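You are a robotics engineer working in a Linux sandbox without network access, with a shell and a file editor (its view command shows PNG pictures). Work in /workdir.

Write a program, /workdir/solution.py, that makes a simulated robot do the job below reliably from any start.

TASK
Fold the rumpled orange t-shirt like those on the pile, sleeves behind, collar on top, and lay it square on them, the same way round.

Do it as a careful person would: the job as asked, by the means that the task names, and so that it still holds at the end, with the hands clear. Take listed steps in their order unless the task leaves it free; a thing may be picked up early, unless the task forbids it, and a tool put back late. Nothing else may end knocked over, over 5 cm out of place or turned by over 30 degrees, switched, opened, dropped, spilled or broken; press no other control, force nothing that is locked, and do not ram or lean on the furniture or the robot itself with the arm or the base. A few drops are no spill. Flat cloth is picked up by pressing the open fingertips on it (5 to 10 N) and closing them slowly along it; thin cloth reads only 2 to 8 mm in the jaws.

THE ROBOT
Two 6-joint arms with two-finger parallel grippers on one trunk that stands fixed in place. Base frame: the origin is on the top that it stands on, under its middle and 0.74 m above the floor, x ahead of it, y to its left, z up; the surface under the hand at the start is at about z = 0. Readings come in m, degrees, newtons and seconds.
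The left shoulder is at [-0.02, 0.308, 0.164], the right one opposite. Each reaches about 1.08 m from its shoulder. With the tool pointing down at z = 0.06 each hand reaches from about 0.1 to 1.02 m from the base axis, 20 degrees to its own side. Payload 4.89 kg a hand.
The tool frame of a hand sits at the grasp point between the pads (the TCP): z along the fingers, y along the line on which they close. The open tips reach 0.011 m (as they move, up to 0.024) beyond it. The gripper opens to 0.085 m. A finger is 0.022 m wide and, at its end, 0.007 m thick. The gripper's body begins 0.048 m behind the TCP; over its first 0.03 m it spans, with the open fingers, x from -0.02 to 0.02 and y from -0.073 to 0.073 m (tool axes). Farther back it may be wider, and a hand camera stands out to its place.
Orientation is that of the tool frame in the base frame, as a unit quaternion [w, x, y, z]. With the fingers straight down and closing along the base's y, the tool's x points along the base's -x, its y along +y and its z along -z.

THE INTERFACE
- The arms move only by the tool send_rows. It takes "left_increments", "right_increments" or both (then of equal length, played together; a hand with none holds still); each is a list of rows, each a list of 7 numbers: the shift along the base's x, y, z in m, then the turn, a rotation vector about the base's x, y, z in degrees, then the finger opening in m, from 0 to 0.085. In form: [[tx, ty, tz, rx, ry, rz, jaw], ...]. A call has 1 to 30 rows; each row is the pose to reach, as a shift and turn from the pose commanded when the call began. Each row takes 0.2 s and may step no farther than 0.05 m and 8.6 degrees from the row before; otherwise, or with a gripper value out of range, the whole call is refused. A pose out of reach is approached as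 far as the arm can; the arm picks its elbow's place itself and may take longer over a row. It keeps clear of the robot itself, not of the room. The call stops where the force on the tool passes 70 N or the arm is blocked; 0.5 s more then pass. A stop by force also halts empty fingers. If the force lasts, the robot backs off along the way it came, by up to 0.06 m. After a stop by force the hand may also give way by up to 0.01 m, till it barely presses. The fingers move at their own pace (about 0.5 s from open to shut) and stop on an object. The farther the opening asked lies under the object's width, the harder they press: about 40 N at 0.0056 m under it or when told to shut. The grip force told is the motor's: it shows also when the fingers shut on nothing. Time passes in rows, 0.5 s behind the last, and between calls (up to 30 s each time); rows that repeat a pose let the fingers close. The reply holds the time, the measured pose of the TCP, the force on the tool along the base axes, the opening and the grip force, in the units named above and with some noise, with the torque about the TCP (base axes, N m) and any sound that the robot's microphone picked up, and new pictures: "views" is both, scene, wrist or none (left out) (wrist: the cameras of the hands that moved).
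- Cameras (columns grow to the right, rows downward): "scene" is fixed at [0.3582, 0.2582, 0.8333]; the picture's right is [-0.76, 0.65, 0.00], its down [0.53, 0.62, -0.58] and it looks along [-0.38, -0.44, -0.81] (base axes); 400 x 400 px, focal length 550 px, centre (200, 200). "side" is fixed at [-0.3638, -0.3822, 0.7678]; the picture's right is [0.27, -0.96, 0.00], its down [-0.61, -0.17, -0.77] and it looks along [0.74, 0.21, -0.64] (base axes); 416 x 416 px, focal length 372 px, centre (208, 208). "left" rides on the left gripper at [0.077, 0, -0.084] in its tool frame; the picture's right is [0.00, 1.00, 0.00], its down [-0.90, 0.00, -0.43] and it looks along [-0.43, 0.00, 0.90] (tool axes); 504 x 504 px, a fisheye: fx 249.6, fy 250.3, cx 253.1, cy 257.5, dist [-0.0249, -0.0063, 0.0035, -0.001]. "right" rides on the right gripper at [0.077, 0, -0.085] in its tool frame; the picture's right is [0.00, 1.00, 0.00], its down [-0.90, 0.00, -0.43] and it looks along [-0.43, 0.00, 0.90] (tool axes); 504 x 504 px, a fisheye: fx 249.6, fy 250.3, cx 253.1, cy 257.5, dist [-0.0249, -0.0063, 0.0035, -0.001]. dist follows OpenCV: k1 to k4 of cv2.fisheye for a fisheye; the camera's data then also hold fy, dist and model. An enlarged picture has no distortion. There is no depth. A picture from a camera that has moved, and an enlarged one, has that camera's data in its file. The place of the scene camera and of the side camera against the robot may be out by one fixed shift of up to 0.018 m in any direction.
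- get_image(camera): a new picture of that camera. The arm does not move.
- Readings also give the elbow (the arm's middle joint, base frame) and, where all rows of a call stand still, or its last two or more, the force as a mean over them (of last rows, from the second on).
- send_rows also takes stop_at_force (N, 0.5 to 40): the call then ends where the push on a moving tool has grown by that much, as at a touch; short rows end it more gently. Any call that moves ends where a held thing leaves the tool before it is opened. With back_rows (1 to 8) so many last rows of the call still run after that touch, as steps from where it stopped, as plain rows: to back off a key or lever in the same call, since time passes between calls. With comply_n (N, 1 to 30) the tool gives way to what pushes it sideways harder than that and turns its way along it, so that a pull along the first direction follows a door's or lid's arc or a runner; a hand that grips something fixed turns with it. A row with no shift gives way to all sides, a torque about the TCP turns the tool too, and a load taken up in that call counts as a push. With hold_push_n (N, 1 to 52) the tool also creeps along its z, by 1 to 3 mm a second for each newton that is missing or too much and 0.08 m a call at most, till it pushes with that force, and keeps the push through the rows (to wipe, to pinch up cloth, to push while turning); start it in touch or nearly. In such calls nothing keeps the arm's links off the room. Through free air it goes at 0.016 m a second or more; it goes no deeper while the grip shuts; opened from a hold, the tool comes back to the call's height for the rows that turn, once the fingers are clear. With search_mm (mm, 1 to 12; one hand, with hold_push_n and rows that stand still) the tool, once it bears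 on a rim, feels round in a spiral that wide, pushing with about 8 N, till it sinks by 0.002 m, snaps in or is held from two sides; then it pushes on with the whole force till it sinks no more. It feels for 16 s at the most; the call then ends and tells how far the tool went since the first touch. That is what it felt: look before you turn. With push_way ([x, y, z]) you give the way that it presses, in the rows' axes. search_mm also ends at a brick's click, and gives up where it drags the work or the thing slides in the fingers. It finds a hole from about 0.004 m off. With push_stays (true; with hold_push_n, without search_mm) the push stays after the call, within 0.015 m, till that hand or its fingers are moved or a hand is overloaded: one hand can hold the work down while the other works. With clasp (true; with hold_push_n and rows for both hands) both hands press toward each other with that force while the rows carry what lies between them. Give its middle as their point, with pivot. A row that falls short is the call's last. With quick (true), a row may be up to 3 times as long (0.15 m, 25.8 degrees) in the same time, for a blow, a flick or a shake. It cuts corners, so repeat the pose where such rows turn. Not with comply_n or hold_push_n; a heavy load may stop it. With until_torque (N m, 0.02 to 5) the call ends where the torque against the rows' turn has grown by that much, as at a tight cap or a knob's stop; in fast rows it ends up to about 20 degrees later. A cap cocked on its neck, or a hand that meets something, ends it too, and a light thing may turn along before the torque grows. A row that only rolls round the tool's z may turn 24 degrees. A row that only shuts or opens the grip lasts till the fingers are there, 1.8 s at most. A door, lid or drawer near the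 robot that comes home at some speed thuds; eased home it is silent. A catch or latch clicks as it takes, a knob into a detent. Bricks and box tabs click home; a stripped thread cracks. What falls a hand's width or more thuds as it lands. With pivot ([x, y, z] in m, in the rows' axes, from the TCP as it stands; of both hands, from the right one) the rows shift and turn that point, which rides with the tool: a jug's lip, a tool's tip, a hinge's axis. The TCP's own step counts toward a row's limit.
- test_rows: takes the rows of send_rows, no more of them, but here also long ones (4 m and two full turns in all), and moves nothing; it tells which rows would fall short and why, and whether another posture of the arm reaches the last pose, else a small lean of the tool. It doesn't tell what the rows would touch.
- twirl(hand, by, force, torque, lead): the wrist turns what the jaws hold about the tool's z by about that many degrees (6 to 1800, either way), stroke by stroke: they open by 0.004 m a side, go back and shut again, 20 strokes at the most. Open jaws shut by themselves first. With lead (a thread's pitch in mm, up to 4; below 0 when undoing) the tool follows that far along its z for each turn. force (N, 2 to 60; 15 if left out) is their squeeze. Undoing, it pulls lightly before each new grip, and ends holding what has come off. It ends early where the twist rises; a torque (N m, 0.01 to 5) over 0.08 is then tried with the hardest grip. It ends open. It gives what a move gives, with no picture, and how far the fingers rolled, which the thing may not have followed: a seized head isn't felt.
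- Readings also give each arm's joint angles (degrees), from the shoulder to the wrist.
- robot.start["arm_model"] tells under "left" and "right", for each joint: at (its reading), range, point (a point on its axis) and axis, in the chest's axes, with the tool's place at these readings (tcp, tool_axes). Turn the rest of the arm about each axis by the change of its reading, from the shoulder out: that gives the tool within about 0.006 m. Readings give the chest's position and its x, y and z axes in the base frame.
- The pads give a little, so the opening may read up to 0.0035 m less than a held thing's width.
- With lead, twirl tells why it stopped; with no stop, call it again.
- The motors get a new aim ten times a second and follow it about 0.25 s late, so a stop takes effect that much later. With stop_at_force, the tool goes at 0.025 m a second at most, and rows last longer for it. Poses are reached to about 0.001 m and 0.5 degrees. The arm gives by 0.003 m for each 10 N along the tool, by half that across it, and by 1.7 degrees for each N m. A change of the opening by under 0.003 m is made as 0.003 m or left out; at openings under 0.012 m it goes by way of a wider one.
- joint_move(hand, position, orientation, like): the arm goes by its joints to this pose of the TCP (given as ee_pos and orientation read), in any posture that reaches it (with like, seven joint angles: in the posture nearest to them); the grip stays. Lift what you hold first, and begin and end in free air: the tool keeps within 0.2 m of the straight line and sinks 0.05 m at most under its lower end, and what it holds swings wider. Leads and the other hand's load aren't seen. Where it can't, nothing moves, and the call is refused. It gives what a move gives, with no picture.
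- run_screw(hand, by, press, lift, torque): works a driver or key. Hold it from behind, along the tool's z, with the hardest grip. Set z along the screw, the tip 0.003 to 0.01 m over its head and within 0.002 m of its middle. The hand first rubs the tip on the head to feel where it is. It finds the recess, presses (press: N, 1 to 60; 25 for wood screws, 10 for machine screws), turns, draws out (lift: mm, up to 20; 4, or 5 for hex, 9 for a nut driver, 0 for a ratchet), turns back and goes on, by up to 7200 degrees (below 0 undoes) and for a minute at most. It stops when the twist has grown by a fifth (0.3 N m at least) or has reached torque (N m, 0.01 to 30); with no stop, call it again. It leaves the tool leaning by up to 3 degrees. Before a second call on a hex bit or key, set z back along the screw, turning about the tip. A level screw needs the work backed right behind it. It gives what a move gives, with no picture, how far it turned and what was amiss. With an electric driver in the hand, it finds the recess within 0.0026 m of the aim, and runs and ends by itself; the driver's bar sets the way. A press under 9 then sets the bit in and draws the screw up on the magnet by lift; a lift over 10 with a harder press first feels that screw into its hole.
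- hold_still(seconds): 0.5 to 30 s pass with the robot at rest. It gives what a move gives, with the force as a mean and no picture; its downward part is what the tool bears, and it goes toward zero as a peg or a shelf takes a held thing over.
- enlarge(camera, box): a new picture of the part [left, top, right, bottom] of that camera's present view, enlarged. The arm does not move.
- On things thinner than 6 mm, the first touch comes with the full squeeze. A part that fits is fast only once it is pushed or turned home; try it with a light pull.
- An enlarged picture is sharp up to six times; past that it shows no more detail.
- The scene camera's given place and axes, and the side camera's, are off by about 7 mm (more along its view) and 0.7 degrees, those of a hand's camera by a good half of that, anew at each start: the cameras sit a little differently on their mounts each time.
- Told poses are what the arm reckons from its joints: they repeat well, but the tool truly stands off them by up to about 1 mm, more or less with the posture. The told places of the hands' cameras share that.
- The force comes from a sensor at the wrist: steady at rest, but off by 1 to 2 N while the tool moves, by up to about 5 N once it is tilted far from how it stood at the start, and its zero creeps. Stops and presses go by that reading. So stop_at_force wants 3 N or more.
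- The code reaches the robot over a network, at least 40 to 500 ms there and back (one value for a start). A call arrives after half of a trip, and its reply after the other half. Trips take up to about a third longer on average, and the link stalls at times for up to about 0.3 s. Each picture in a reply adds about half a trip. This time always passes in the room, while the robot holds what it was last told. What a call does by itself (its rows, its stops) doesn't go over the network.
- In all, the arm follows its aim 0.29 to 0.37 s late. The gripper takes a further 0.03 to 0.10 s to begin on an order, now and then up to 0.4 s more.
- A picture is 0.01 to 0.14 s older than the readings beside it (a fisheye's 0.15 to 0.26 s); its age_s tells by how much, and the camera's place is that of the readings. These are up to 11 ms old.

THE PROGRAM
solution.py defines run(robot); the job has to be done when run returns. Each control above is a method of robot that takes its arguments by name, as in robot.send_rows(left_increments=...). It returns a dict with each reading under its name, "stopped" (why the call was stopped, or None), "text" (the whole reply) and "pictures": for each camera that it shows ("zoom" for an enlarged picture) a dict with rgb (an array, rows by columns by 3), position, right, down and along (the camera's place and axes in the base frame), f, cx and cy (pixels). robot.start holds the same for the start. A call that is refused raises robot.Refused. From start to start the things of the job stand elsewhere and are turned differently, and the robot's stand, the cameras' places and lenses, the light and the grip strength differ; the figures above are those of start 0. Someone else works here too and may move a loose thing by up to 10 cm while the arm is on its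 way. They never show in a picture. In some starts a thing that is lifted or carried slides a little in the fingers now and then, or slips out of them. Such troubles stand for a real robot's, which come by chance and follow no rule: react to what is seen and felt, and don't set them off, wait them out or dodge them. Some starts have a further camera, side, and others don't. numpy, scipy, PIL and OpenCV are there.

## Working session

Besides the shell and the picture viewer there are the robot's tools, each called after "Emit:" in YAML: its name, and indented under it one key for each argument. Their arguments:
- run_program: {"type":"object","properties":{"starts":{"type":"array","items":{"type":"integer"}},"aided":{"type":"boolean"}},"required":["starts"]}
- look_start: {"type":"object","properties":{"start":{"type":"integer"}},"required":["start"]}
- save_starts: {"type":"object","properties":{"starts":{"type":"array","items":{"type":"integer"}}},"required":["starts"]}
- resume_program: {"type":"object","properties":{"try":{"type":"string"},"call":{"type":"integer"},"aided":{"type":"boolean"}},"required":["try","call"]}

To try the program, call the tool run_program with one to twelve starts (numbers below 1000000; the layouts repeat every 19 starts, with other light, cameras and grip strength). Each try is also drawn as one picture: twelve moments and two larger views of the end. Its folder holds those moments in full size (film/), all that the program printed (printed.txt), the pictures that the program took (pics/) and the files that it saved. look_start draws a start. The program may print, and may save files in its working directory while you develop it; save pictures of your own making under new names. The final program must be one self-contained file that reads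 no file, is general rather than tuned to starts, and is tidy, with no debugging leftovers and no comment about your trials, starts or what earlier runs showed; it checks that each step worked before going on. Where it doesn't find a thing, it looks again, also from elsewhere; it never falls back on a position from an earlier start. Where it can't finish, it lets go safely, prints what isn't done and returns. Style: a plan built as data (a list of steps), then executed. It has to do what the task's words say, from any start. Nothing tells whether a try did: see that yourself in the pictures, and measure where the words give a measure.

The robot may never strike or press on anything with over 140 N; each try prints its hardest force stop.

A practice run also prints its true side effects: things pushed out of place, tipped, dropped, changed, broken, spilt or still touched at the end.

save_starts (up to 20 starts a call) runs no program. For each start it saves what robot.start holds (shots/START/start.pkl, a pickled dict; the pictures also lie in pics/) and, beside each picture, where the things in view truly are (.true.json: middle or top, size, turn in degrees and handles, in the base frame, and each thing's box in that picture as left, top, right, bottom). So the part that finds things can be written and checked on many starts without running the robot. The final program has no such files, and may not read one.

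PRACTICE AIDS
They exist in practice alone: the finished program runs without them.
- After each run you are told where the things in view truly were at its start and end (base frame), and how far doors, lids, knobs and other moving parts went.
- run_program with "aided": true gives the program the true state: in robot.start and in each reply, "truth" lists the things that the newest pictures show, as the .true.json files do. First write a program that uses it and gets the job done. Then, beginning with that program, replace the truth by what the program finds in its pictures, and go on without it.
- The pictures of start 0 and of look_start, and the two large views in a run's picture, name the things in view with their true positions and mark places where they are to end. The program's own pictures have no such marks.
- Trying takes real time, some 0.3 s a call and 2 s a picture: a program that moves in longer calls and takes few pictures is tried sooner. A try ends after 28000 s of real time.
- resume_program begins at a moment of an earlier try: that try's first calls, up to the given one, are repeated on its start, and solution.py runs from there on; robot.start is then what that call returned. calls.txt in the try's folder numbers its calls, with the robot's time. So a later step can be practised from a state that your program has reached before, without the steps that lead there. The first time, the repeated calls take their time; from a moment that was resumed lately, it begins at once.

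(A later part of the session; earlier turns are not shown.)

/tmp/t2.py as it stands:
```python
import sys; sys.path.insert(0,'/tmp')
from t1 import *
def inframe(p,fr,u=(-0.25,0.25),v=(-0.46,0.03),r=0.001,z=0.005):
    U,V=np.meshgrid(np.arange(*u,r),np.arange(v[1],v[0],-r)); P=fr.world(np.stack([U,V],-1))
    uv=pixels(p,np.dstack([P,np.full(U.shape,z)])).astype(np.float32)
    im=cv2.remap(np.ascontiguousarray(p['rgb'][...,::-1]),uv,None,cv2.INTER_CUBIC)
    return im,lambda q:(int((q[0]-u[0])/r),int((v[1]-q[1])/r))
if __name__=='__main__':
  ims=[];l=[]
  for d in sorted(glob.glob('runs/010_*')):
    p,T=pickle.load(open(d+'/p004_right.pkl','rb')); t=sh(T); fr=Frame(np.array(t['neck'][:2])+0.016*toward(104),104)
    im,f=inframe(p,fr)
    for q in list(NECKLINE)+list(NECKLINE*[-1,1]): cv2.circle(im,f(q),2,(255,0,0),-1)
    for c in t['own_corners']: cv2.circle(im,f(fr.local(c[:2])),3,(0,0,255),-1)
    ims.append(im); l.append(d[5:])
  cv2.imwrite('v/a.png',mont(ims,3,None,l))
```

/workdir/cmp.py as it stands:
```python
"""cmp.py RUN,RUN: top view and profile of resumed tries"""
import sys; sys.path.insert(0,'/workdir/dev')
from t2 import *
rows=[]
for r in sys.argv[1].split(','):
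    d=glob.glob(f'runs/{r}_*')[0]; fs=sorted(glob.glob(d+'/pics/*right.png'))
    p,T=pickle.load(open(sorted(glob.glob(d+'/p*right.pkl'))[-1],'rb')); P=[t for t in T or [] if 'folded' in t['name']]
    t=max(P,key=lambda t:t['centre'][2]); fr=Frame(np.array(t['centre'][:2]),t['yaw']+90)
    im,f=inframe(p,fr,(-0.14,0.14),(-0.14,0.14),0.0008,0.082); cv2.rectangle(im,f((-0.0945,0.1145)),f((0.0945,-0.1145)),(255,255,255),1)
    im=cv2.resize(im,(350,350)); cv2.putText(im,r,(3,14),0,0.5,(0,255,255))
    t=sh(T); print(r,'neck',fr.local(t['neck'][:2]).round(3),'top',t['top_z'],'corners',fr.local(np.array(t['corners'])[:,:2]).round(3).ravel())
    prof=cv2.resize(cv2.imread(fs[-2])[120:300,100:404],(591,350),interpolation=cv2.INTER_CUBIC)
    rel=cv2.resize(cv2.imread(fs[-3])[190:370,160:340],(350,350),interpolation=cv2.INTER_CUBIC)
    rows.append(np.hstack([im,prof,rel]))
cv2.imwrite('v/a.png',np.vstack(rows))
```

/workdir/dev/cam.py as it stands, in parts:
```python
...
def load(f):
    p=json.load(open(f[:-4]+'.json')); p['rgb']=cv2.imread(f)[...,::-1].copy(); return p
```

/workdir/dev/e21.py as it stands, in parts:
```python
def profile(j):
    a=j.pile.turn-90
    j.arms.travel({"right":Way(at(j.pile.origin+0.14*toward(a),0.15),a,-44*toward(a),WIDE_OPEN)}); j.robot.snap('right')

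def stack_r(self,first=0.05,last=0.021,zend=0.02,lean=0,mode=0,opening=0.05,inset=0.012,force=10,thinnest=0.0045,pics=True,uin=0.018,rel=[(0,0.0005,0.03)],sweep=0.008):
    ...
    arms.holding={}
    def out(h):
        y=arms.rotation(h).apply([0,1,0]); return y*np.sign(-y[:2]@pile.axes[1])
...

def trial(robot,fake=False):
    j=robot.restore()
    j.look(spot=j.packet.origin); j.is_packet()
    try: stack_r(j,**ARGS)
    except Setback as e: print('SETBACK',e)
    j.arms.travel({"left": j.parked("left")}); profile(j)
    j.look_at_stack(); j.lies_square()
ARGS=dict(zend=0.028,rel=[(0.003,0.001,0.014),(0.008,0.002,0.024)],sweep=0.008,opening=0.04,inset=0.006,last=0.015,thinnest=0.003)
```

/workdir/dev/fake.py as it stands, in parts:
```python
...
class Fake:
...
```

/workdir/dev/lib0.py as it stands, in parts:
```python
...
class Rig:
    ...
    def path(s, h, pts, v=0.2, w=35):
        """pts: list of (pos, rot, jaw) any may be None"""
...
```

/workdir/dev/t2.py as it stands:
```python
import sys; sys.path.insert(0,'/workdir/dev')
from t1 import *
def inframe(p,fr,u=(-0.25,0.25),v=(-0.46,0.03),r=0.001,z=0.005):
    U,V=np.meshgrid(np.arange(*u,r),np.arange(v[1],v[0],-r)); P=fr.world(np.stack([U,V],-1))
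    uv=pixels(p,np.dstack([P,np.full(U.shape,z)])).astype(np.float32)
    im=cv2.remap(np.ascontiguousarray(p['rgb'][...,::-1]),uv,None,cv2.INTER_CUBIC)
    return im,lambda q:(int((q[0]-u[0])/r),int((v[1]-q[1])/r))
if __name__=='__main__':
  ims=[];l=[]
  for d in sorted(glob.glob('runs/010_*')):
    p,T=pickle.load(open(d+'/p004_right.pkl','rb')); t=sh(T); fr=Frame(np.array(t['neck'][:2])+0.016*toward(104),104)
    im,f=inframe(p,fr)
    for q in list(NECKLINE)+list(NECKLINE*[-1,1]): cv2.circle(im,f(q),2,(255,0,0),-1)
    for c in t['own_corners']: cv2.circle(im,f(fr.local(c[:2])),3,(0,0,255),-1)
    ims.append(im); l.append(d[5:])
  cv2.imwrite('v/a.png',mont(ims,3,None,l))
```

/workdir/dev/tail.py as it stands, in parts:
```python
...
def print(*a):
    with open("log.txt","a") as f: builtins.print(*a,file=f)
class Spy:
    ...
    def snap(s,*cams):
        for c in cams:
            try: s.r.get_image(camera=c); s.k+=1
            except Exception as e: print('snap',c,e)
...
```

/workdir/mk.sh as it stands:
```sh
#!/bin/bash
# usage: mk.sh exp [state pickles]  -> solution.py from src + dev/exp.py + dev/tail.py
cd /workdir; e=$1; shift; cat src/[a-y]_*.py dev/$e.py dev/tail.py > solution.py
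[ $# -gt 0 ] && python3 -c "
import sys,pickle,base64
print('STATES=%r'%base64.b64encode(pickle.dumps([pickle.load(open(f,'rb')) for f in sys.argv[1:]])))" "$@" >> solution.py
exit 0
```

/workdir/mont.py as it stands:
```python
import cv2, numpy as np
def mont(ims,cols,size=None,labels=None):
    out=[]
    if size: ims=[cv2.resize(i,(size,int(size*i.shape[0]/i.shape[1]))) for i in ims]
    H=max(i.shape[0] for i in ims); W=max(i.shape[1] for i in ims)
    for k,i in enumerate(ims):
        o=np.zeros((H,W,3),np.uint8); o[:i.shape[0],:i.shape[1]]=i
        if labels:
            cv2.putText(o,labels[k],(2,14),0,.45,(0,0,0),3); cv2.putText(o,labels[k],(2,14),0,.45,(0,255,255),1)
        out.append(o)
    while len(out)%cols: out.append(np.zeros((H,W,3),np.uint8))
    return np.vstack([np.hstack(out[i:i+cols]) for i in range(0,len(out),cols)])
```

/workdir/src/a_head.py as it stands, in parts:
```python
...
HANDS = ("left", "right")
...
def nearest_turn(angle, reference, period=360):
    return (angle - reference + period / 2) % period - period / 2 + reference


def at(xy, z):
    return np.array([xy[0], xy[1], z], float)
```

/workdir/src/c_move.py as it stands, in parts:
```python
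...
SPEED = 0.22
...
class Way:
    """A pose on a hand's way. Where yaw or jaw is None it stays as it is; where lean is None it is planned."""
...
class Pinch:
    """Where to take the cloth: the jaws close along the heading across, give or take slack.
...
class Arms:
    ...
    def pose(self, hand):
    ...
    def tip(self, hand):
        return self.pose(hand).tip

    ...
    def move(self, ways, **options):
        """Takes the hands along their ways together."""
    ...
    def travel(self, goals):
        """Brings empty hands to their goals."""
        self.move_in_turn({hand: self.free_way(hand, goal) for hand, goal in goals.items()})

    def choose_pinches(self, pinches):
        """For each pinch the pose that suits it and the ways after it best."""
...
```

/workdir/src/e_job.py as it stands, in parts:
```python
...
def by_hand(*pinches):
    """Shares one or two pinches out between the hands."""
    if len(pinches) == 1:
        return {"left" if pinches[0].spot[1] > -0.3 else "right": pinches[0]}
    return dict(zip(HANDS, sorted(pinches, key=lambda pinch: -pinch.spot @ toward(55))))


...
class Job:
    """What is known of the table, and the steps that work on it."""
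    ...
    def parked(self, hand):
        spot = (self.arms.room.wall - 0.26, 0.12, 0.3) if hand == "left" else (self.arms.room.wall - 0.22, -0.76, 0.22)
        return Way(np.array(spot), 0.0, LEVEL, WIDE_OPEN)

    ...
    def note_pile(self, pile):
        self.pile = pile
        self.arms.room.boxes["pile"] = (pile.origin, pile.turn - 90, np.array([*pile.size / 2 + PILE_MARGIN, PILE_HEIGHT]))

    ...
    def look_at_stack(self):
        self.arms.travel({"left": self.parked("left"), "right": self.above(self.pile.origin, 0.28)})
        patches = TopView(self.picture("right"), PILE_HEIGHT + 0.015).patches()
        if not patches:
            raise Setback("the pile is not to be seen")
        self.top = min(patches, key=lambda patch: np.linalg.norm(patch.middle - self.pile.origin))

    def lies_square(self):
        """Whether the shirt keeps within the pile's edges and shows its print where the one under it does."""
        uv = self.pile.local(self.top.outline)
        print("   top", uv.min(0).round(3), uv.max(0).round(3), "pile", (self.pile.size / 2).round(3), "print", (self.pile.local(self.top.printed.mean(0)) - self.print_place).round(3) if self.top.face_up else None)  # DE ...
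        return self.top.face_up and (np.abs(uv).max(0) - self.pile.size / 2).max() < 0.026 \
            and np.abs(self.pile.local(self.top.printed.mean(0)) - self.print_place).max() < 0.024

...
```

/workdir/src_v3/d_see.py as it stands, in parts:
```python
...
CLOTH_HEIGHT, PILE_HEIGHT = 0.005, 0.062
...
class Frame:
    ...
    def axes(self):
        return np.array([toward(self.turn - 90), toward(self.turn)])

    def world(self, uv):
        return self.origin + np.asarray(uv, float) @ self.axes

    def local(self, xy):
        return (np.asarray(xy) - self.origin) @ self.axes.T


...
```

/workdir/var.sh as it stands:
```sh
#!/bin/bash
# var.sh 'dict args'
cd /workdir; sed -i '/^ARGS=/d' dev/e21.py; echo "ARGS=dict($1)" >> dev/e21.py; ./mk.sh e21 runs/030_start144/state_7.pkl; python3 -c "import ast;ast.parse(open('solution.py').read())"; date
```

View /workdir/v/b.png

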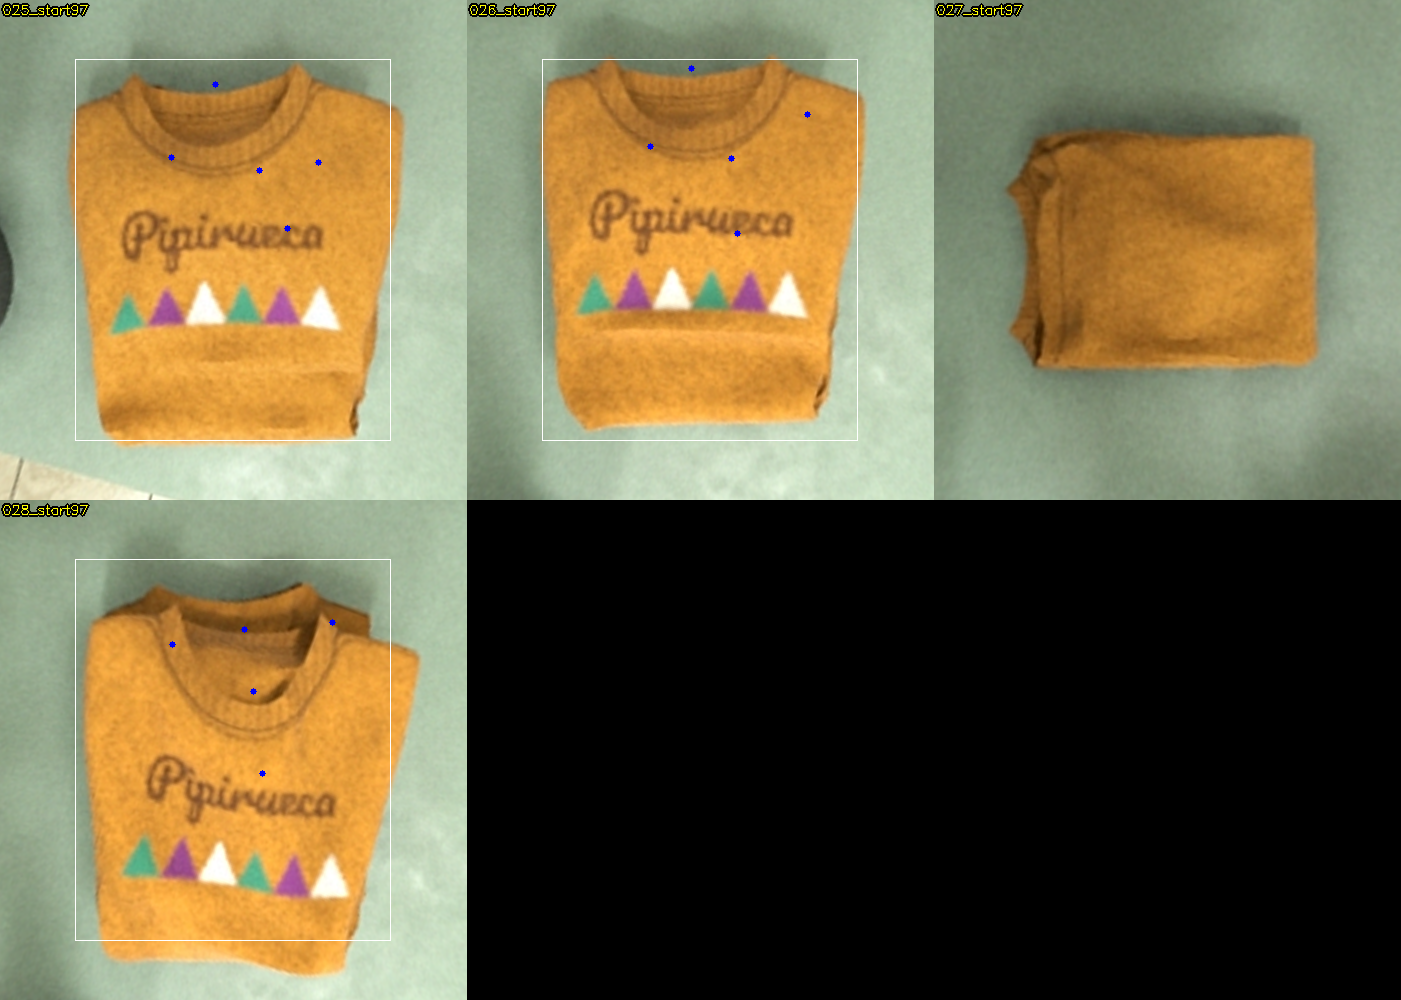

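```bash
cd /workdir; cat /tmp/f.py | head -80; cat dev/t1.py | head -40; python3 - <<'EOF'
import pickle,glob
for d in sorted(glob.glob('/workdir/runs/029_*')+glob.glob('/workdir/runs/030_*')):
    try: s=pickle.load(open(d+'/state_7.pkl','rb'))[1]
    except: continue
    print(d[-3:],int(d[-3:])%19,'wall %.2f'%s['room'][1]['wall'],'home',s['home'][1]['origin'].round(2),round(s['home'][1]['turn']),'pile',s['pile'][1]['origin'].round(3),round(s['pile'][1]['turn']),'packet',s['packet'][1]['origin'].round(3),round(s['packet'][1]['turn']))
EOF
```

```text
import sys,os; sys.path[:0]=['/workdir','/workdir/dev']
D='/tmp/fk'+sys.argv[1]; os.makedirs(D,exist_ok=True); os.chdir(D)
import solution as S, fake2, traceback
init=S.Job.__init__
for n in map(int,sys.argv[1:]):
    open('log.txt','w').close(); F=fake2.Fake2(n)
    def i2(s,r): init(s,r); F.job=s
    S.Job.__init__=i2
    try: S.trial(S.Spy(F),fake=True)
    except Exception: S.print(traceback.format_exc())
    print('==',n,'t=%.0f'%F.now['t']); print(open('log.txt').read().replace('F[0.0, 0.0, 0.0] ','').replace(' g0.0','').replace('   ! \n',''))
import sys,glob,os,time,pickle,json; sys.path[:0]=['/workdir/dev','/workdir']
from mont import mont
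exec(''.join(open(f).read() for f in sorted(glob.glob('/workdir/src/[a-d]_*.py'))))
np.set_printoptions(precision=3,suppress=True)
def sh(T): return [t for t in T if t['name']=='orange t-shirt'][0]
def draw(view,patch=None,pts=(),box=(-0.02,0.68,-0.62,0.1),k=1.0):
    im=view.rgb[...,::-1].clip(0,255).astype(np.uint8).copy()
    f=lambda p:tuple(int(v) for v in (((np.asarray(p)-GRID[0,0])/CELL+0.5)*k)[::-1])
    im=cv2.resize(im,None,fx=k,fy=k)
    if patch is not None:
        for p in patch.outline[::3]: im[f(p)[::-1]]=(255,255,255)
    for p in pts: cv2.circle(im,f(p),2,(255,0,0),-1)
    a,b=f([box[0],box[2]]),f([box[1],box[3]]); return im[a[1]:b[1],a[0]:b[0]]
if __name__=='__main__':
  for n in range(19):
    s=pickle.load(open(f'shots/{n}/start.pkl','rb')); t=time.time()
    vr,vl=TopView(s['pictures']['right'],0),TopView(s['pictures']['left'],0); W=vr.wall()
    print(n,'wall %.3f %.3f'%(W,vl.wall()),'clear %.3f %.3f'%(vl.clear_until(W-0.38,W-0.22),vl.clear_until(W-0.2,W-0.04)),'t %.1f'%(time.time()-t))
  ims=[];l=[]
  for d in sorted(glob.glob('runs/01[01]_*')):
    p,T=pickle.load(open(d+'/p001_right.pkl','rb')); t=max([t for t in T if 'folded' in t['name']],key=lambda t:t['centre'][2])
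    v=TopView(p,PILE_HEIGHT); F=[q.folded() for q in v.patches()]; pile=[f for f in F if f][0]
    print(d,len(F),pile.origin-t['centre'][:2],'%.1f'%(pile.turn-t['yaw']-90),pile.size,'wall %.3f'%TopView(p,0).wall())
    for k in (3,4):
        f=d+'/p00%d_right.pkl'%k
        if not os.path.exists(f): continue
        p,T=pickle.load(open(f,'rb')); t=sh(T); v=TopView(p,CLOTH_HEIGHT); q=v.patches(pile)[0]; h=q.hem(105 if '010' in d or k==3 else -66); pts=[]
        if h:
            pts=list(h.world([(-h.size[0]/2,0),(h.size[0]/2,0)])); C=np.array(t['own_corners'])[:2,:2]
            print('   hem',k,'%.3f %.0f'%(h.size[0],h.turn),[h.local(c) for c in C],q.whole,q.face_up,'area %.3f'%q.area)
            if k==4:
                g=Slab(h.world([0,h.local(q.outline)[:,1].max()]),h.turn,np.array([0.32,h.local(q.outline)[:,1].max()])); s,m=q.shirt(g)
                print('   shirt %.1f %.3f mis %.4f'%(s.turn,s.size[1],m),s.local(t['neck'][:2]),s.local(C).ravel()); pts+=list(s.world(NECKLINE))+list(s.world(NECKLINE*[-1,1]))+[s.world([0,-s.size[1]])]
        ims.append(draw(v,q,pts)); l.append(d[5:]+' %d'%k)
  cv2.imwrite('v/a.png',mont(ims,6,280,l))
114 0 wall 0.60 home [ 0.12 -0.68] -15 pile [ 0.369 -0.474] -14 packet [ 0.308 -0.121] 104
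115 1 wall 0.60 home [ 0.15 -0.63] 12 pile [ 0.357 -0.473] 15 packet [ 0.3   -0.127] 105
116 2 wall 0.65 home [ 0.14 -0.65] 16 pile [ 0.384 -0.478] 18 packet [ 0.327 -0.133] 104
117 3 wall 0.60 home [ 0.17 -0.74] -13 pile [ 0.367 -0.492] -10 packet [ 0.297 -0.127] 101
118 4 wall 0.60 home [ 0.11 -0.68] 0 pile [ 0.372 -0.472] 0 packet [ 0.311 -0.129] 106
119 5 wall 0.60 home [ 0.09 -0.65] -13 pile [ 0.371 -0.471] -11 packet [ 0.313 -0.125] 109
120 6 wall 0.64 home [ 0.12 -0.66] 7 pile [ 0.382 -0.472] 9 packet [ 0.334 -0.114] 107
121 7 wall 0.59 home [ 0.06 -0.62] 2 pile [ 0.366 -0.474] 4 packet [ 0.297 -0.113] 95
122 8 wall 0.65 home [ 0.16 -0.62] 11 pile [ 0.381 -0.481] 14 packet [ 0.323 -0.13 ] 107
123 9 wall 0.60 home [ 0.11 -0.72] 10 pile [ 0.363 -0.487] 12 packet [ 0.315 -0.134] 103
124 10 wall 0.60 home [ 0.08 -0.68] 22 pile [ 0.35  -0.474] 24 packet [ 0.301 -0.118] 109
125 11 wall 0.60 home [ 0.07 -0.65] 20 pile [ 0.352 -0.476] 23 packet [ 0.295 -0.114] 102
126 12 wall 0.60 home [ 0.07 -0.67] 8 pile [ 0.366 -0.473] 10 packet [ 0.304 -0.126] 107
127 13 wall 0.65 home [ 0.16 -0.63] -7 pile [ 0.379 -0.472] -4 packet [ 0.33  -0.128] 107
128 14 wall 0.59 home [ 0.14 -0.64] 5 pile [ 0.36  -0.475] 8 packet [ 0.288 -0.125] 107
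129 15 wall 0.65 home [ 0.19 -0.65] 22 pile [ 0.385 -0.471] 24 packet [ 0.332 -0.132] 103
130 16 wall 0.65 home [ 0.22 -0.6 ] 20 pile [ 0.381 -0.475] 23 packet [ 0.328 -0.125] 105
131 17 wall 0.65 home [ 0.15 -0.65] 0 pile [ 0.379 -0.474] 0 packet [ 0.328 -0.134] 106
132 18 wall 0.60 home [ 0.13 -0.69] 9 pile [ 0.361 -0.476] 11 packet [ 0.3   -0.125] 100
140 7 wall 0.60 home [ 0.06 -0.62] 2 pile [ 0.381 -0.475] 4 packet [ 0.307 -0.129] 111
143 10 wall 0.60 home [ 0.08 -0.67] 21 pile [ 0.351 -0.474] 23 packet [ 0.296 -0.128] 107
144 11 wall 0.60 home [ 0.07 -0.64] 20 pile [ 0.353 -0.474] 21 packet [ 0.298 -0.127] 105
```

```bash
cd /workdir; cat > /tmp/lean.py <<'EOF'
import sys; sys.path[:0]=['/workdir/dev','/workdir']
import glob,pickle
exec(''.join(open(f).read() for f in sorted(glob.glob('/workdir/src/[a-e]_*.py'))))
import fake
np.set_printoptions(precision=3,suppress=True)
def load(run):
    st=pickle.load(open(f'/workdir/runs/{run}/state_7.pkl','rb'))[1]; j=Job(fake.Fake(0))
    for k,v in st.items():
        if isinstance(v,tuple) and isinstance(v[0],str): v=globals()[v[0]](**v[1])
        if k=='room': j.arms.room=v
        elif k!='call': setattr(j,k,v)
    return j
def test(j,dx,dy,lean,over=0):
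    pile=replace(j.pile,origin=j.pile.origin+[dx,dy]); old=j.pile; j.note_pile(pile); packet=j.packet
    length, turn = packet.size[1], nearest_turn(pile.turn + 180 - packet.turn, 0)
    first, last = pile.size[1] / 2 + 0.05, 0.021 - pile.size[1] / 2
    P=[]
    for side in (-1, 1):
        u=side*0.066; v=-length/2+0.012
        lift = [Way(at(packet.world((u, v + length * share)), z), 0) for share, z in ((0.12, 0.09), (0.5, 0.18), (0.9, length + 0.03), (0.9, length + PILE_HEIGHT + 0.035))]
        lay = [Way(at(pile.world((-u, first + (last - first) * share)), PILE_HEIGHT + z), turn, speed=speed,liked=tuple(lean*share*pile.axes[1]))
               for share, z, speed in ((0, length + 0.035, SPEED), (0.04, length - 0.01, 0.1), (0.5, 0.55 * length, 0.1), (0.9, 0.04, 0.1), (1, 0.02, 0.1))]
        if over: lay.append(replace(lay[-1],tip=lay[-1].tip-at(over*pile.axes[1],0)))
        P.append(Pinch(packet.world((u, v)), packet.turn, slack=6, height=0.005, opening=0.05,later=lift+lay))
    P=by_hand(*P); poses=j.arms.choose_pinches(P)
    plan,least=j.arms.plan({h:[replace(w,yaw=poses[h].yaw+w.yaw) for w in P[h].later] for h in HANDS},poses)
    j.note_pile(old)
    return [(pile.local(pile.origin+plan[h][-1].lean)).round().astype(int).tolist() for h in HANDS],round(least,3)
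if __name__=='__main__':
  for run in ('029_start114','029_start118','029_start123','030_start144','029_start116'):
    j=load(run); print(run,round(j.pile.turn))
    for dx,dy in ((0,0),(0,0.05),(0,0.1),(0.02,0),(0.02,0.05),(0,-0.05)):
        print('  ',dx,dy,test(j,dx,dy,0),test(j,dx,dy,40))
EOF
python3 /tmp/lean.py
```

```text
029_start114 -14
   0 0 ([[6, -23], [8, 2]], np.float64(0.007)) ([[35, -8], [16, 4]], np.float64(0.007))
   0 0.05 ([[21, -19], [0, 0]], np.float64(0.01)) ([[19, -12], [8, 2]], np.float64(0.01))
   0 0.1 ([[17, -4], [2, -8]], np.float64(0.01)) ([[29, 16], [8, 2]], np.float64(0.009))
   0.02 0 ([[12, -14], [0, 0]], np.float64(0.011)) ([[-6, -10], [-2, 8]], np.float64(-0.005))
   0.02 0.05 ([[17, -4], [0, 0]], np.float64(0.009)) ([[14, -21], [6, 10]], np.float64(0.009))
   0 -0.05 ([[14, -21], [2, -8]], np.float64(0.009)) ([[43, 27], [45, -14]], np.float64(-0.003))
029_start118 0
   0 0 ([[0, -24], [-8, -8]], np.float64(0.008)) ([[40, -8], [24, -8]], np.float64(0.012))
   0 0.05 ([[0, -32], [0, 0]], np.float64(0.013)) ([[40, 0], [24, 0]], np.float64(0.0))
   0 0.1 ([[8, -24], [0, 0]], np.float64(0.014)) ([[16, -24], [0, 8]], np.float64(0.006))
   0.02 0 ([[8, -16], [0, 0]], np.float64(0.007)) ([[8, -32], [-8, 16]], np.float64(0.002))
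   0.02 0.05 ([[8, -16], [0, 0]], np.float64(0.007)) ([[-8, -32], [-8, 16]], np.float64(-0.007))
   0 -0.05 ([[8, -16], [-8, -8]], np.float64(0.009)) ([[8, -24], [0, 8]], np.float64(-0.0))
029_start123 12
   0 0 ([[1, -33], [-2, -8]], np.float64(0.01)) ([[1, -33], [0, 0]], np.float64(0.01))
   0 0.05 ([[-7, -31], [0, 0]], np.float64(0.009)) ([[6, -50], [0, 0]], np.float64(-0.005))
   0 0.1 ([[-7, -31], [0, 0]], np.float64(0.009)) ([[37, -16], [14, -11]], np.float64(0.015))
   0.02 0 ([[4, -17], [0, 0]], np.float64(0.012)) ([[3, -25], [2, 8]], np.float64(0.012))
   0.02 0.05 ([[3, -25], [0, 0]], np.float64(0.01)) ([[4, -17], [9, 6]], np.float64(0.001))
   0 -0.05 ([[17, -36], [-2, -8]], np.float64(0.01)) ([[9, -35], [8, -2]], np.float64(0.002))
030_start144 21
   0 0 ([[1, -43], [-3, -7]], np.float64(0.007)) ([[-7, -40], [7, -3]], np.float64(0.002))
   0 0.05 ([[-11, -30], [0, 0]], np.float64(0.008)) ([[-11, -30], [0, 0]], np.float64(0.003))
   0 0.1 ([[-7, -40], [-3, -7]], np.float64(0.013)) ([[51, -2], [30, -11]], np.float64(0.001))
   0.02 0 ([[-1, -25], [0, 0]], np.float64(0.011)) ([[-4, -33], [0, 0]], np.float64(0.007))
   0.02 0.05 ([[-1, -25], [0, 0]], np.float64(0.013)) ([[-9, -22], [3, 7]], np.float64(0.005))
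   0 -0.05 ([[6, -28], [5, -10]], np.float64(0.003)) ([[3, -36], [5, -10]], np.float64(0.005))
029_start116 18
   0 0 ([[0, -25], [0, 0]], np.float64(0.014)) ([[0, -25], [10, 5]], np.float64(0.009))
   0 0.05 ([[3, -18], [0, 0]], np.float64(0.009)) ([[20, -15], [15, -5]], np.float64(0.006))
   0 0.1 ([[8, -28], [0, 0]], np.float64(0.016)) ([[-2, -33], [-5, 10]], np.float64(0.014))
   0.02 0 ([[10, -20], [0, 0]], np.float64(0.013)) ([[3, -43], [2, 8]], np.float64(0.005))
   0.02 0.05 ([[13, -13], [0, 0]], np.float64(0.013)) ([[13, -13], [10, 5]], np.float64(0.008))
   0 -0.05 ([[8, -28], [-2, -8]], np.float64(0.007)) ([[10, -20], [8, -2]], np.float64(0.002))
```

```bash
cd /workdir; python3 - <<'EOF'
s=open('dev/e21.py').read()
a=s.index("    def out(h):"); b=s.index("def trial")
s=s[:a]+'''    arms.move({h:[Way(q.tip+at(-d*pile.axes[1],z),jaw=w,liked=tuple(q.lean),speed=sp) for d,z,w,sp in rel] for h,q in P.items()}); snap()
    P={h:arms.pose(h) for h in HANDS};  print([(q.tip.round(3),q.lean.round()) for q in P.values()])
    arms.move({hand: [Way(pose.tip + at(sweep*pile.axes[1], 0.07), liked=tuple(pose.lean / 2))] for hand, pose in P.items()})

'''+s[b:]
s=s.replace('''    j.arms.travel({"left": j.parked("left")}); profile(j)
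    j.look_at_stack(); j.lies_square()''','''    j.look_at_stack(); j.lies_square(); profile(j)''')
open('dev/e21.py','w').write(s)
s=open('cmp.py').read()
s=s.replace("fs[-2])[120","fs[-1])[120"); open('cmp.py','w').write(s)
EOF
./var.sh 'zend=0.024,rel=[(0.004,0.001,0.016,0.015),(0.010,0.003,0.028,0.02),(0.030,0.006,0.028,0.04)],sweep=0.0'
```

```text
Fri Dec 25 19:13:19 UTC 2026
```

Emit:
resume_program:
  try: "030_start144"
  call: 80
  aided: true

```text
start 144: the program ran to its end; ended at 256 s after 15 calls; force stops 0; side effects: shirt pile was pushed out of place; picture: runs/034_start144/film.png
truly, at the start (base frame, m): orange t-shirt middle [0.182, -0.215, 0.026], its own corners (two of the hem, then the upper outer ends) [[0.188, -0.197, 0.001], [0.131, -0.233, 0.001], [0.096, -0.256, 0.005], [0.253, -0.147, 0.001]], the middle of its top edge [0.067, -0.219, 0.001], 24% lying open; yellow plug middle [0.164, 0.022, 0.008], turned -90.0 degrees; folded orange t-shirt middle [0.076, -0.643, 0.052], turned -70.0 degrees
truly, at the end (base frame, m): orange t-shirt middle [0.333, -0.479, 0.077], its own corners (two of the hem, then the upper outer ends) [[0.409, -0.392, 0.068], [0.45, -0.481, 0.067], [0.389, -0.523, 0.078], [0.318, -0.449, 0.071]], the middle of its top edge [0.426, -0.442, 0.068], 26% lying open; folded orange t-shirt middle [0.356, -0.472, 0.052], turned -69.0 degrees; folded orange t-shirt middle [0.366, -0.472, 0.031], turned -68.0 degrees; folded orange t-shirt middle [0.363, -0.468, 0.01], turned -69.0 degrees; yellow plug middle [0.164, 0.13, 0.008], turned -90.0 degrees; white plug middle [0.166, 0.174, 0.008], turned -90.0 degrees; yellow plug middle [0.164, 0.022, 0.008], turned -90.0 degrees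; yellow lead middle [0.13, 0.076, 0.003]; wiring chart middle [0.497, 0.38, 0.133], turned -90.0 degrees; white plug middle [0.166, 0.282, 0.008], turned -90.0 degrees; white lead middle [0.13, 0.229, 0.003]
```

```bash
cd /workdir; cut -c1-170 runs/034_start144/log.txt | tail -16; python3 cmp.py 034
```

```text
#1 t=217.9 real=2 cpu=0.0 n=1 L [0.336, 0.119, 0.323] F[0.1, 0.1, 0.3] w0.0848 g0.0 R [0.376, -0.127, 0.372] F[0.3, 0.4, -0.2] w0.0852 g0.0 
#2 pic 1 right
   packet [ 0.001 -0.108] -0.9 [0.173 0.216] 0.96
#3 t=225.1 real=9 cpu=0.5 n=25 L [0.394, -0.199, 0.031] F[0.1, 0.7, 1.9] w0.05 g0.8 R [0.256, -0.236, 0.033] F[0.2, -0.2, 1.7] w0.05 g0.3 
#4 t=226.9 real=13 cpu=0.0 n=4 L [0.395, -0.199, 0.028] F[-0.9, 0.6, 9.6] w0.0504 g1.8 R [0.256, -0.236, 0.029] F[0.6, 0.3, 6.2] w0.0504 g0.4 
#5 t=229.6 real=28 cpu=0.0 n=1 L [0.395, -0.199, 0.03] F[-1.4, 1.7, 11.6] w0.0076 g18.3 R [0.257, -0.235, 0.031] F[-0.5, 0.9, 12.4] w0.0068 g29.5 
#6 t=237.0 real=68 cpu=0.3 n=30 L [0.414, -0.369, 0.243] F[0.4, -0.5, 0.4] w0.0068 g15.2 R [0.463, -0.506, 0.245] F[-0.2, 0.3, 0.5] w0.0064 g27.5 
#7 t=240.7 real=36 cpu=0.0 n=12 L [0.264, -0.435, 0.101] F[1.8, 1.1, 3.3] w0.0068 g15.6 R [0.303, -0.568, 0.105] F[0.6, 0.9, 0.6] w0.0064 g27.5 
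[(array([ 0.252, -0.438,  0.082]), array([-32.,  -8.])), (array([ 0.3  , -0.568,  0.082]), array([-7., -0.]))]
#9 t=244.1 real=33 cpu=0.1 n=9 L [0.24, -0.443, 0.102] F[2.3, 1.4, 1.7] w0.028 g0.0 R [0.279, -0.576, 0.11] F[0.9, 0.7, -0.1] w0.028 g0.0 
[(array([ 0.224, -0.449,  0.087]), array([-48., -16.])), (array([ 0.272, -0.58 ,  0.089]), array([-16.,  -8.]))]
#11 t=246.2 real=13 cpu=0.0 n=2 L [0.238, -0.443, 0.173] F[0.2, 0.8, -0.1] w0.028 g0.1 R [0.278, -0.576, 0.18] F[0.3, 1.0, 0.0] w0.028 g0.1 
#12 t=251.0 real=5 cpu=0.2 n=17 L [0.336, 0.12, 0.322] F[0.3, -0.2, 0.3] w0.0852 g0.2 R [0.431, -0.473, 0.302] F[0.1, 0.0, -0.2] w0.0852 g0.0 
#13 pic 2 right ([0.356, -0.472, 0.052], -69.0) ([0.366, -0.472, 0.031], -68.0) ([0.363, -0.468, 0.01], -69.0)
   top [-0.103 -0.123] [0.09  0.102] pile [0.087 0.103] print [ 0.003 -0.017]
#14 t=255.2 real=4 cpu=0.1 n=12 R [0.408, -0.619, 0.166] F[0.6, -0.9, -1.4] w0.0852 g0.0 
034 neck [-0.003  0.076] top 0.102 corners [ 0.081 -0.116  0.074  0.085 -0.102  0.066 -0.078 -0.127]
```

View /workdir/v/a.png

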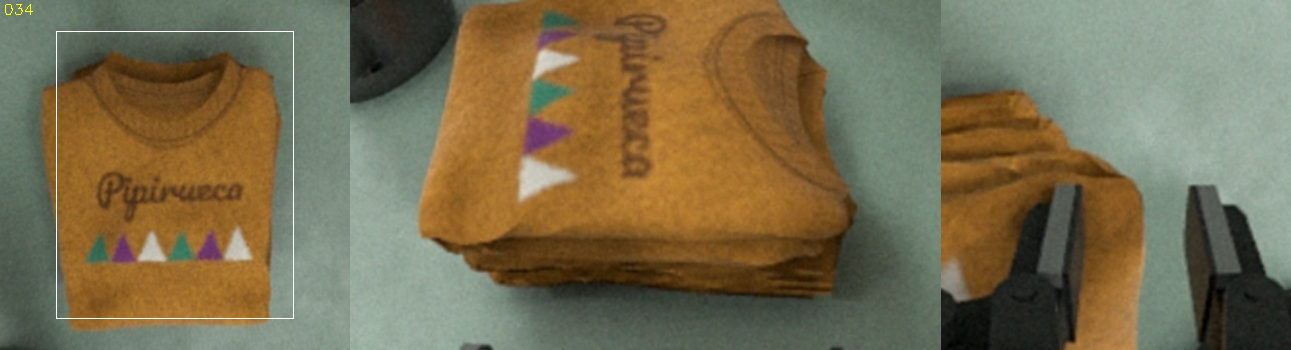

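```bash
cd /workdir; sed -n 55,75p runs/030_start144/calls.txt | cut -c1-250; for s in 144 128 130 131; do echo $s; sed -n '/MARK 3/,/MARK 5/p' runs/030_start$s/log.txt | cut -c1-170 | grep -v "pic\|MARK\|STEP"; done
```

```text
55 141.8 s send_rows
56 144.5 s send_rows
57 146.0 s send_rows
58 147.7 s send_rows
59 151.9 s send_rows
60 152.3 s get_image
61 158.7 s send_rows
62 160.6 s send_rows
63 162.3 s send_rows
64 167.2 s send_rows
65 168.6 s send_rows
66 170.3 s send_rows
67 176.9 s send_rows
68 177.4 s get_image
69 181.5 s send_rows
70 182.0 s get_image
71 183.7 s send_rows
72 194.5 s send_rows
73 196.4 s send_rows
74 199.2 s send_rows
75 199.5 s get_image
144
#45 t=115.0 real=11 cpu=1.1 n=14 L [0.48, -0.074, 0.03] F[0.1, 0.4, 1.7] w0.03 g0.2 R [0.512, -0.388, 0.03] F[-0.2, -0.4, 0.7] w0.03 g0.0 
#46 t=116.8 real=18 cpu=0.0 n=4 L [0.48, -0.074, 0.028] F[-0.1, 1.0, 4.7] w0.0304 g0.4 R [0.512, -0.388, 0.028] F[-0.2, 0.5, 5.6] w0.03 g0.1 
#47 t=118.3 real=18 cpu=0.0 n=1 L [0.48, -0.074, 0.028] F[-0.6, 0.2, 4.7] w0.002 g35.7 R [0.512, -0.388, 0.028] F[-1.7, 0.2, 6.2] w0.0028 g36.0 
#48 t=121.0 real=33 cpu=0.1 n=8 L [0.296, -0.117, 0.044] F[0.2, -0.2, 1.2] w0.002 g36.0 R [0.402, -0.42, 0.036] F[-0.9, -0.6, 0.3] w0.0028 g36.0 
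#49 t=122.5 real=15 cpu=0.0 n=1 L [0.296, -0.117, 0.043] F[0.5, 0.0, 0.5] w0.03 g0.1 R [0.403, -0.42, 0.036] F[-1.0, -1.1, 0.2] w0.03 g0.1 
#50 t=124.2 real=18 cpu=0.0 n=3 L [0.269, -0.121, 0.116] F[-0.2, -0.6, 0.2] w0.03 g0.1 R [0.376, -0.426, 0.107] F[-0.7, -0.3, -0.7] w0.03 g0.1 
#51 t=127.9 real=11 cpu=0.2 n=12 L [0.336, 0.12, 0.323] F[-0.1, -0.3, 0.5] w0.0852 g0.1 R [0.373, -0.261, 0.373] F[-0.1, 0.0, -0.2] w0.0852 g0.1 
   reaches [[72, 79, 82, 84, 85, 86, 86, 88, 91]] line 0.087 length 0.432
#53 t=133.9 real=10 cpu=1.0 n=17 L [0.125, -0.142, 0.028] F[-0.1, 0.0, 1.0] w0.03 g0.0 R [0.245, -0.462, 0.028] F[-0.1, 0.2, -0.5] w0.03 g0.1 
#54 t=135.7 real=24 cpu=0.0 n=4 L [0.124, -0.142, 0.027] F[0.1, 0.4, 4.8] w0.03 g0.0 R [0.245, -0.462, 0.027] F[-1.3, 1.1, 7.2] w0.03 g0.3 
#55 t=141.8 real=85 cpu=0.0 n=1 L [0.125, -0.142, 0.028] F[1.3, -0.1, 6.7] w0.0032 g35.6 R [0.246, -0.462, 0.028] F[1.5, 0.8, 6.2] w0.0036 g9.2 
#56 t=144.5 real=36 cpu=0.1 n=8 L [0.3, -0.106, 0.04] F[-0.2, 0.5, 0.8] w0.0032 g34.9 R [0.362, -0.421, 0.034] F[1.1, 0.9, -0.3] w0.0036 g8.9 
#57 t=146.0 real=16 cpu=0.0 n=1 L [0.3, -0.106, 0.041] F[0.2, 0.9, 1.2] w0.03 g0.1 R [0.362, -0.421, 0.034] F[1.3, 0.7, 0.2] w0.0296 g0.1 
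#58 t=147.7 real=15 cpu=0.0 n=3 L [0.326, -0.098, 0.113] F[0.2, 0.9, 0.3] w0.03 g0.0 R [0.388, -0.414, 0.106] F[1.0, 0.9, -0.6] w0.0296 g0.1 
#59 t=151.9 real=5 cpu=0.2 n=15 L [0.336, 0.12, 0.322] F[0.3, -0.1, 0.2] w0.0852 g0.1 R [0.373, -0.26, 0.372] F[0.2, -0.1, -0.3] w0.0852 g0.0 
   reaches [[66, 70, 73, 74, 75, 75, 75, 75, 75], [83, 88, 90, 89, 89, 89, 87, 88, 91]] line 0.087 length 0.434
128
#40 t=95.0 real=11 cpu=0.8 n=14 L [0.465, -0.073, 0.031] F[1.5, -0.6, -0.7] w0.03 g0.1 R [0.509, -0.39, 0.03] F[0.1, 0.6, -0.3] w0.0304 g0.1 
#41 t=96.5 real=16 cpu=0.0 n=4 L [0.465, -0.073, 0.027] F[0.6, 1.1, 7.1] w0.0304 g1.0 R [0.51, -0.39, 0.028] F[-1.6, 0.3, 7.3] w0.0308 g2.1 
#42 t=97.7 real=15 cpu=0.0 n=1 L [0.465, -0.073, 0.028] F[0.2, -0.5, 8.3] w0.0023 g39.6 R [0.509, -0.39, 0.028] F[-0.1, 0.3, 5.3] w0.0027 g38.9 
#43 t=100.0 real=32 cpu=0.1 n=8 L [0.293, -0.112, 0.039] F[1.1, -0.7, -0.5] w0.0023 g40.1 R [0.397, -0.426, 0.035] F[-0.1, 0.6, 0.4] w0.0027 g39.9 
#44 t=101.2 real=11 cpu=0.0 n=1 L [0.293, -0.113, 0.039] F[1.1, -0.4, 0.1] w0.0304 g0.1 R [0.397, -0.426, 0.036] F[0.0, 0.3, -1.0] w0.0296 g0.0 
#45 t=102.6 real=12 cpu=0.0 n=3 L [0.266, -0.117, 0.112] F[1.4, -0.4, -0.8] w0.0304 g0.0 R [0.37, -0.434, 0.106] F[-0.8, -0.1, -0.5] w0.0296 g0.2 
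#46 t=105.9 real=8 cpu=0.2 n=12 L [0.332, 0.12, 0.323] F[1.0, -0.2, -0.4] w0.0851 g0.0 R [0.369, -0.26, 0.373] F[-0.3, -0.6, -0.4] w0.0851 g0.1 
   reaches [[66, 73, 80, 84, 86, 87, 86, 87, 90]] line 0.088 length 0.430
#48 t=111.7 real=9 cpu=1.5 n=17 L [0.12, -0.147, 0.028] F[1.2, 0.2, 0.4] w0.03 g0.1 R [0.242, -0.466, 0.035] F[-0.8, -1.0, 1.1] w0.03 g0.1 
   ! right hand out of reach, approached as far as the arm can: row 17 (row 17: the arm would meet the robot's body; short by 0.006 m and 0.0 degrees)
#49 t=113.2 real=14 cpu=0.0 n=4 L [0.12, -0.148, 0.026] F[0.3, 1.4, 7.4] w0.0304 g0.5 R [0.242, -0.466, 0.032] F[-1.0, -1.1, 0.9] w0.03 g0.1 
#50 t=114.7 real=17 cpu=0.0 n=4 R [0.242, -0.466, 0.029] F[-0.7, -0.5, 1.2] w0.03 g0.1 
#51 t=116.3 real=20 cpu=0.0 n=4 R [0.242, -0.466, 0.028] F[-1.2, -0.2, 4.8] w0.03 g0.8 
#52 t=122.0 real=86 cpu=0.0 n=1 L [0.121, -0.148, 0.027] F[3.0, 0.3, 5.1] w0.003 g39.6 R [0.242, -0.466, 0.028] F[-0.6, 0.2, 4.9] w0.003 g11.1 
#53 t=124.4 real=36 cpu=0.1 n=8 L [0.287, -0.113, 0.041] F[0.9, -0.2, -1.6] w0.003 g39.8 R [0.352, -0.429, 0.033] F[-1.6, -1.5, 1.7] w0.003 g10.7 
#54 t=125.5 real=12 cpu=0.0 n=1 L [0.287, -0.112, 0.04] F[0.7, -1.0, -1.6] w0.03 g0.1 R [0.352, -0.429, 0.034] F[-1.3, -1.7, 4.1] w0.0308 g0.1 
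#55 t=126.9 real=15 cpu=0.0 n=3 L [0.314, -0.104, 0.113] F[0.3, -0.2, -1.7] w0.03 g0.0 R [0.378, -0.421, 0.106] F[-1.0, -0.9, 0.2] w0.0304 g0.0 
#56 t=130.7 real=13 cpu=0.1 n=15 L [0.331, 0.12, 0.322] F[1.3, 0.2, -1.3] w0.0851 g0.0 R [0.369, -0.26, 0.372] F[-0.5, -0.8, -0.3] w0.0851 g0.0 
   reaches [[57, 62, 66, 68, 70, 71, 71, 73, 73], [85, 89, 92, 95, 94, 92, 90, 90, 92]] line 0.088 length 0.432
130
#44 t=99.2 real=9 cpu=1.1 n=14 L [0.515, -0.071, 0.031] F[-0.9, 0.2, 0.3] w0.0299 g0.1 R [0.53, -0.396, 0.03] F[0.3, 0.6, 0.4] w0.0297 g0.1 
#45 t=100.7 real=18 cpu=0.0 n=4 L [0.516, -0.072, 0.027] F[-0.7, 0.9, 5.9] w0.0299 g0.7 R [0.531, -0.396, 0.027] F[0.0, 1.0, 5.8] w0.0299 g0.3 
#46 t=102.6 real=21 cpu=0.0 n=1 L [0.516, -0.072, 0.028] F[-1.1, -0.3, 6.5] w0.0024 g36.2 R [0.531, -0.397, 0.027] F[-0.7, 0.4, 5.6] w0.0029 g36.8 
#47 t=105.2 real=30 cpu=0.1 n=9 L [0.306, -0.119, 0.04] F[-0.2, 0.8, 0.0] w0.0024 g36.9 R [0.424, -0.415, 0.037] F[1.2, -0.3, -0.1] w0.0029 g36.8 
#48 t=106.3 real=13 cpu=0.0 n=1 L [0.306, -0.119, 0.042] F[-0.5, 0.4, -0.2] w0.0304 g0.0 R [0.424, -0.415, 0.037] F[1.1, -0.3, -0.5] w0.0299 g0.2 
#49 t=107.8 real=17 cpu=0.0 n=3 L [0.279, -0.122, 0.113] F[0.0, -0.3, 0.0] w0.0304 g0.0 R [0.395, -0.422, 0.107] F[0.8, -0.1, -1.0] w0.0299 g0.1 
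#50 t=111.1 real=6 cpu=0.2 n=12 L [0.392, 0.12, 0.322] F[-0.3, -0.2, 0.0] w0.0851 g0.1 R [0.429, -0.26, 0.372] F[0.1, -0.2, 0.0] w0.0851 g0.0 
   reaches [[84, 88, 92, 95, 96, 97, 97, 99, 106]] line 0.086 length 0.429
#52 t=116.4 real=12 cpu=1.3 n=16 L [0.144, -0.15, 0.03] F[0.3, -1.0, 1.1] w0.0297 g0.1 R [0.267, -0.445, 0.028] F[-1.3, -0.3, 4.0] w0.0299 g0.0 
#53 t=117.8 real=18 cpu=0.0 n=4 L [0.144, -0.15, 0.028] F[0.2, -0.3, 4.5] w0.0297 g0.5 R [0.267, -0.445, 0.028] F[-1.5, 0.3, 5.4] w0.0299 g0.2 
#54 t=123.6 real=51 cpu=0.0 n=1 L [0.145, -0.15, 0.028] F[0.8, -0.2, 4.9] w0.0033 g36.8 R [0.268, -0.446, 0.028] F[-0.4, 0.2, 4.0] w0.0024 g6.4 
#55 t=125.9 real=30 cpu=0.1 n=8 L [0.323, -0.114, 0.041] F[-1.1, -1.3, 0.8] w0.0029 g36.5 R [0.371, -0.423, 0.032] F[-1.3, 0.3, 1.9] w0.0024 g6.5 
#56 t=127.0 real=11 cpu=0.0 n=1 L [0.322, -0.114, 0.042] F[-1.2, -1.2, 1.0] w0.0297 g0.0 R [0.37, -0.423, 0.033] F[-2.0, 0.2, 4.0] w0.0304 g0.1 
#57 t=128.4 real=14 cpu=0.0 n=3 L [0.349, -0.108, 0.114] F[-1.2, -0.7, 0.0] w0.0297 g0.0 R [0.397, -0.416, 0.105] F[-1.0, 0.3, 1.0] w0.0304 g0.0 
#58 t=131.8 real=6 cpu=0.2 n=13 L [0.392, 0.12, 0.323] F[-0.2, -0.1, 0.0] w0.0851 g0.0 R [0.429, -0.26, 0.372] F[-0.1, -0.2, -0.2] w0.0851 g0.1 
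   reaches [[87, 89, 90, 90, 90, 90, 91, 91, 91], [87, 91, 94, 96, 97, 97, 98, 100, 106]] line 0.086 length 0.434
131
#42 t=91.5 real=9 cpu=1.3 n=13 L [0.496, -0.072, 0.03] F[-0.6, 0.0, 0.9] w0.0305 g0.1 R [0.536, -0.393, 0.031] F[-0.4, -0.4, 1.3] w0.03 g0.1 
#43 t=92.9 real=14 cpu=0.0 n=4 L [0.496, -0.073, 0.027] F[-0.5, 0.1, 3.9] w0.0305 g0.0 R [0.536, -0.393, 0.026] F[0.0, -0.6, 0.7] w0.03 g0.0 
#44 t=94.4 real=17 cpu=0.0 n=4 R [0.536, -0.393, 0.025] F[-1.0, -0.1, 6.1] w0.0305 g0.5 
#45 t=100.0 real=64 cpu=0.0 n=1 L [0.496, -0.073, 0.028] F[-1.0, -0.6, 4.2] w0.002 g43.0 R [0.537, -0.393, 0.025] F[0.3, -1.4, 5.4] w0.0035 g9.5 
#46 t=102.3 real=28 cpu=0.1 n=8 L [0.327, -0.112, 0.041] F[-2.4, -0.9, -0.7] w0.002 g43.0 R [0.422, -0.424, 0.033] F[-0.5, -0.7, 0.1] w0.0035 g9.5 
#47 t=103.4 real=8 cpu=0.0 n=1 L [0.327, -0.112, 0.042] F[-2.2, -0.7, -0.4] w0.03 g0.2 R [0.422, -0.424, 0.035] F[-0.4, -0.6, 1.7] w0.0295 g0.0 
#48 t=104.7 real=10 cpu=0.0 n=3 L [0.302, -0.12, 0.116] F[-1.0, -0.8, -0.5] w0.03 g0.1 R [0.396, -0.427, 0.106] F[-0.2, -1.4, -1.0] w0.0295 g0.0 
#49 t=107.9 real=6 cpu=0.2 n=12 L [0.386, 0.121, 0.322] F[-0.3, -0.1, 0.2] w0.0848 g0.2 R [0.423, -0.26, 0.373] F[-0.1, -0.5, 0.1] w0.0853 g0.1 
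   reaches [[75, 79, 82, 84, 85, 85, 85, 87, 88]] line 0.087 length 0.432
#51 t=113.1 real=9 cpu=1.2 n=16 L [0.146, -0.143, 0.031] F[-0.2, -0.7, 1.6] w0.0305 g0.2 R [0.262, -0.46, 0.029] F[-0.9, 0.0, 0.7] w0.0305 g0.0 
#52 t=114.5 real=18 cpu=0.0 n=4 L [0.146, -0.143, 0.028] F[-1.2, 0.0, 5.4] w0.0305 g0.1 R [0.262, -0.461, 0.026] F[-2.6, 1.8, 9.5] w0.0307 g0.7 
#53 t=115.6 real=15 cpu=0.0 n=1 L [0.146, -0.143, 0.029] F[0.1, -0.5, 5.5] w0.0027 g43.0 R [0.263, -0.461, 0.027] F[1.6, 2.1, 8.3] w0.0025 g42.8 
#54 t=118.1 real=38 cpu=0.1 n=8 L [0.329, -0.104, 0.041] F[1.9, -0.4, 0.3] w0.0025 g42.9 R [0.388, -0.42, 0.031] F[-1.6, 1.9, 1.4] w0.0025 g43.0 
#55 t=119.1 real=12 cpu=0.0 n=1 L [0.329, -0.104, 0.041] F[1.8, -0.3, 0.3] w0.0305 g0.0 R [0.388, -0.421, 0.033] F[-0.8, 1.4, 3.2] w0.0305 g0.0 
#56 t=120.4 real=14 cpu=0.0 n=3 L [0.355, -0.098, 0.114] F[1.5, -0.5, 0.3] w0.0305 g0.0 R [0.414, -0.413, 0.105] F[-0.7, 1.1, 0.4] w0.0305 g0.1 
#57 t=124.3 real=8 cpu=0.1 n=15 L [0.386, 0.12, 0.322] F[0.3, -0.3, 0.4] w0.0853 g0.1 R [0.424, -0.26, 0.372] F[-0.5, -1.0, 0.8] w0.0848 g0.1 
   reaches [[71, 74, 77, 79, 81, 82, 82, 82, 82], [78, 79, 80, 80, 80, 80, 80, 82, 86]] line 0.087 length 0.431
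```

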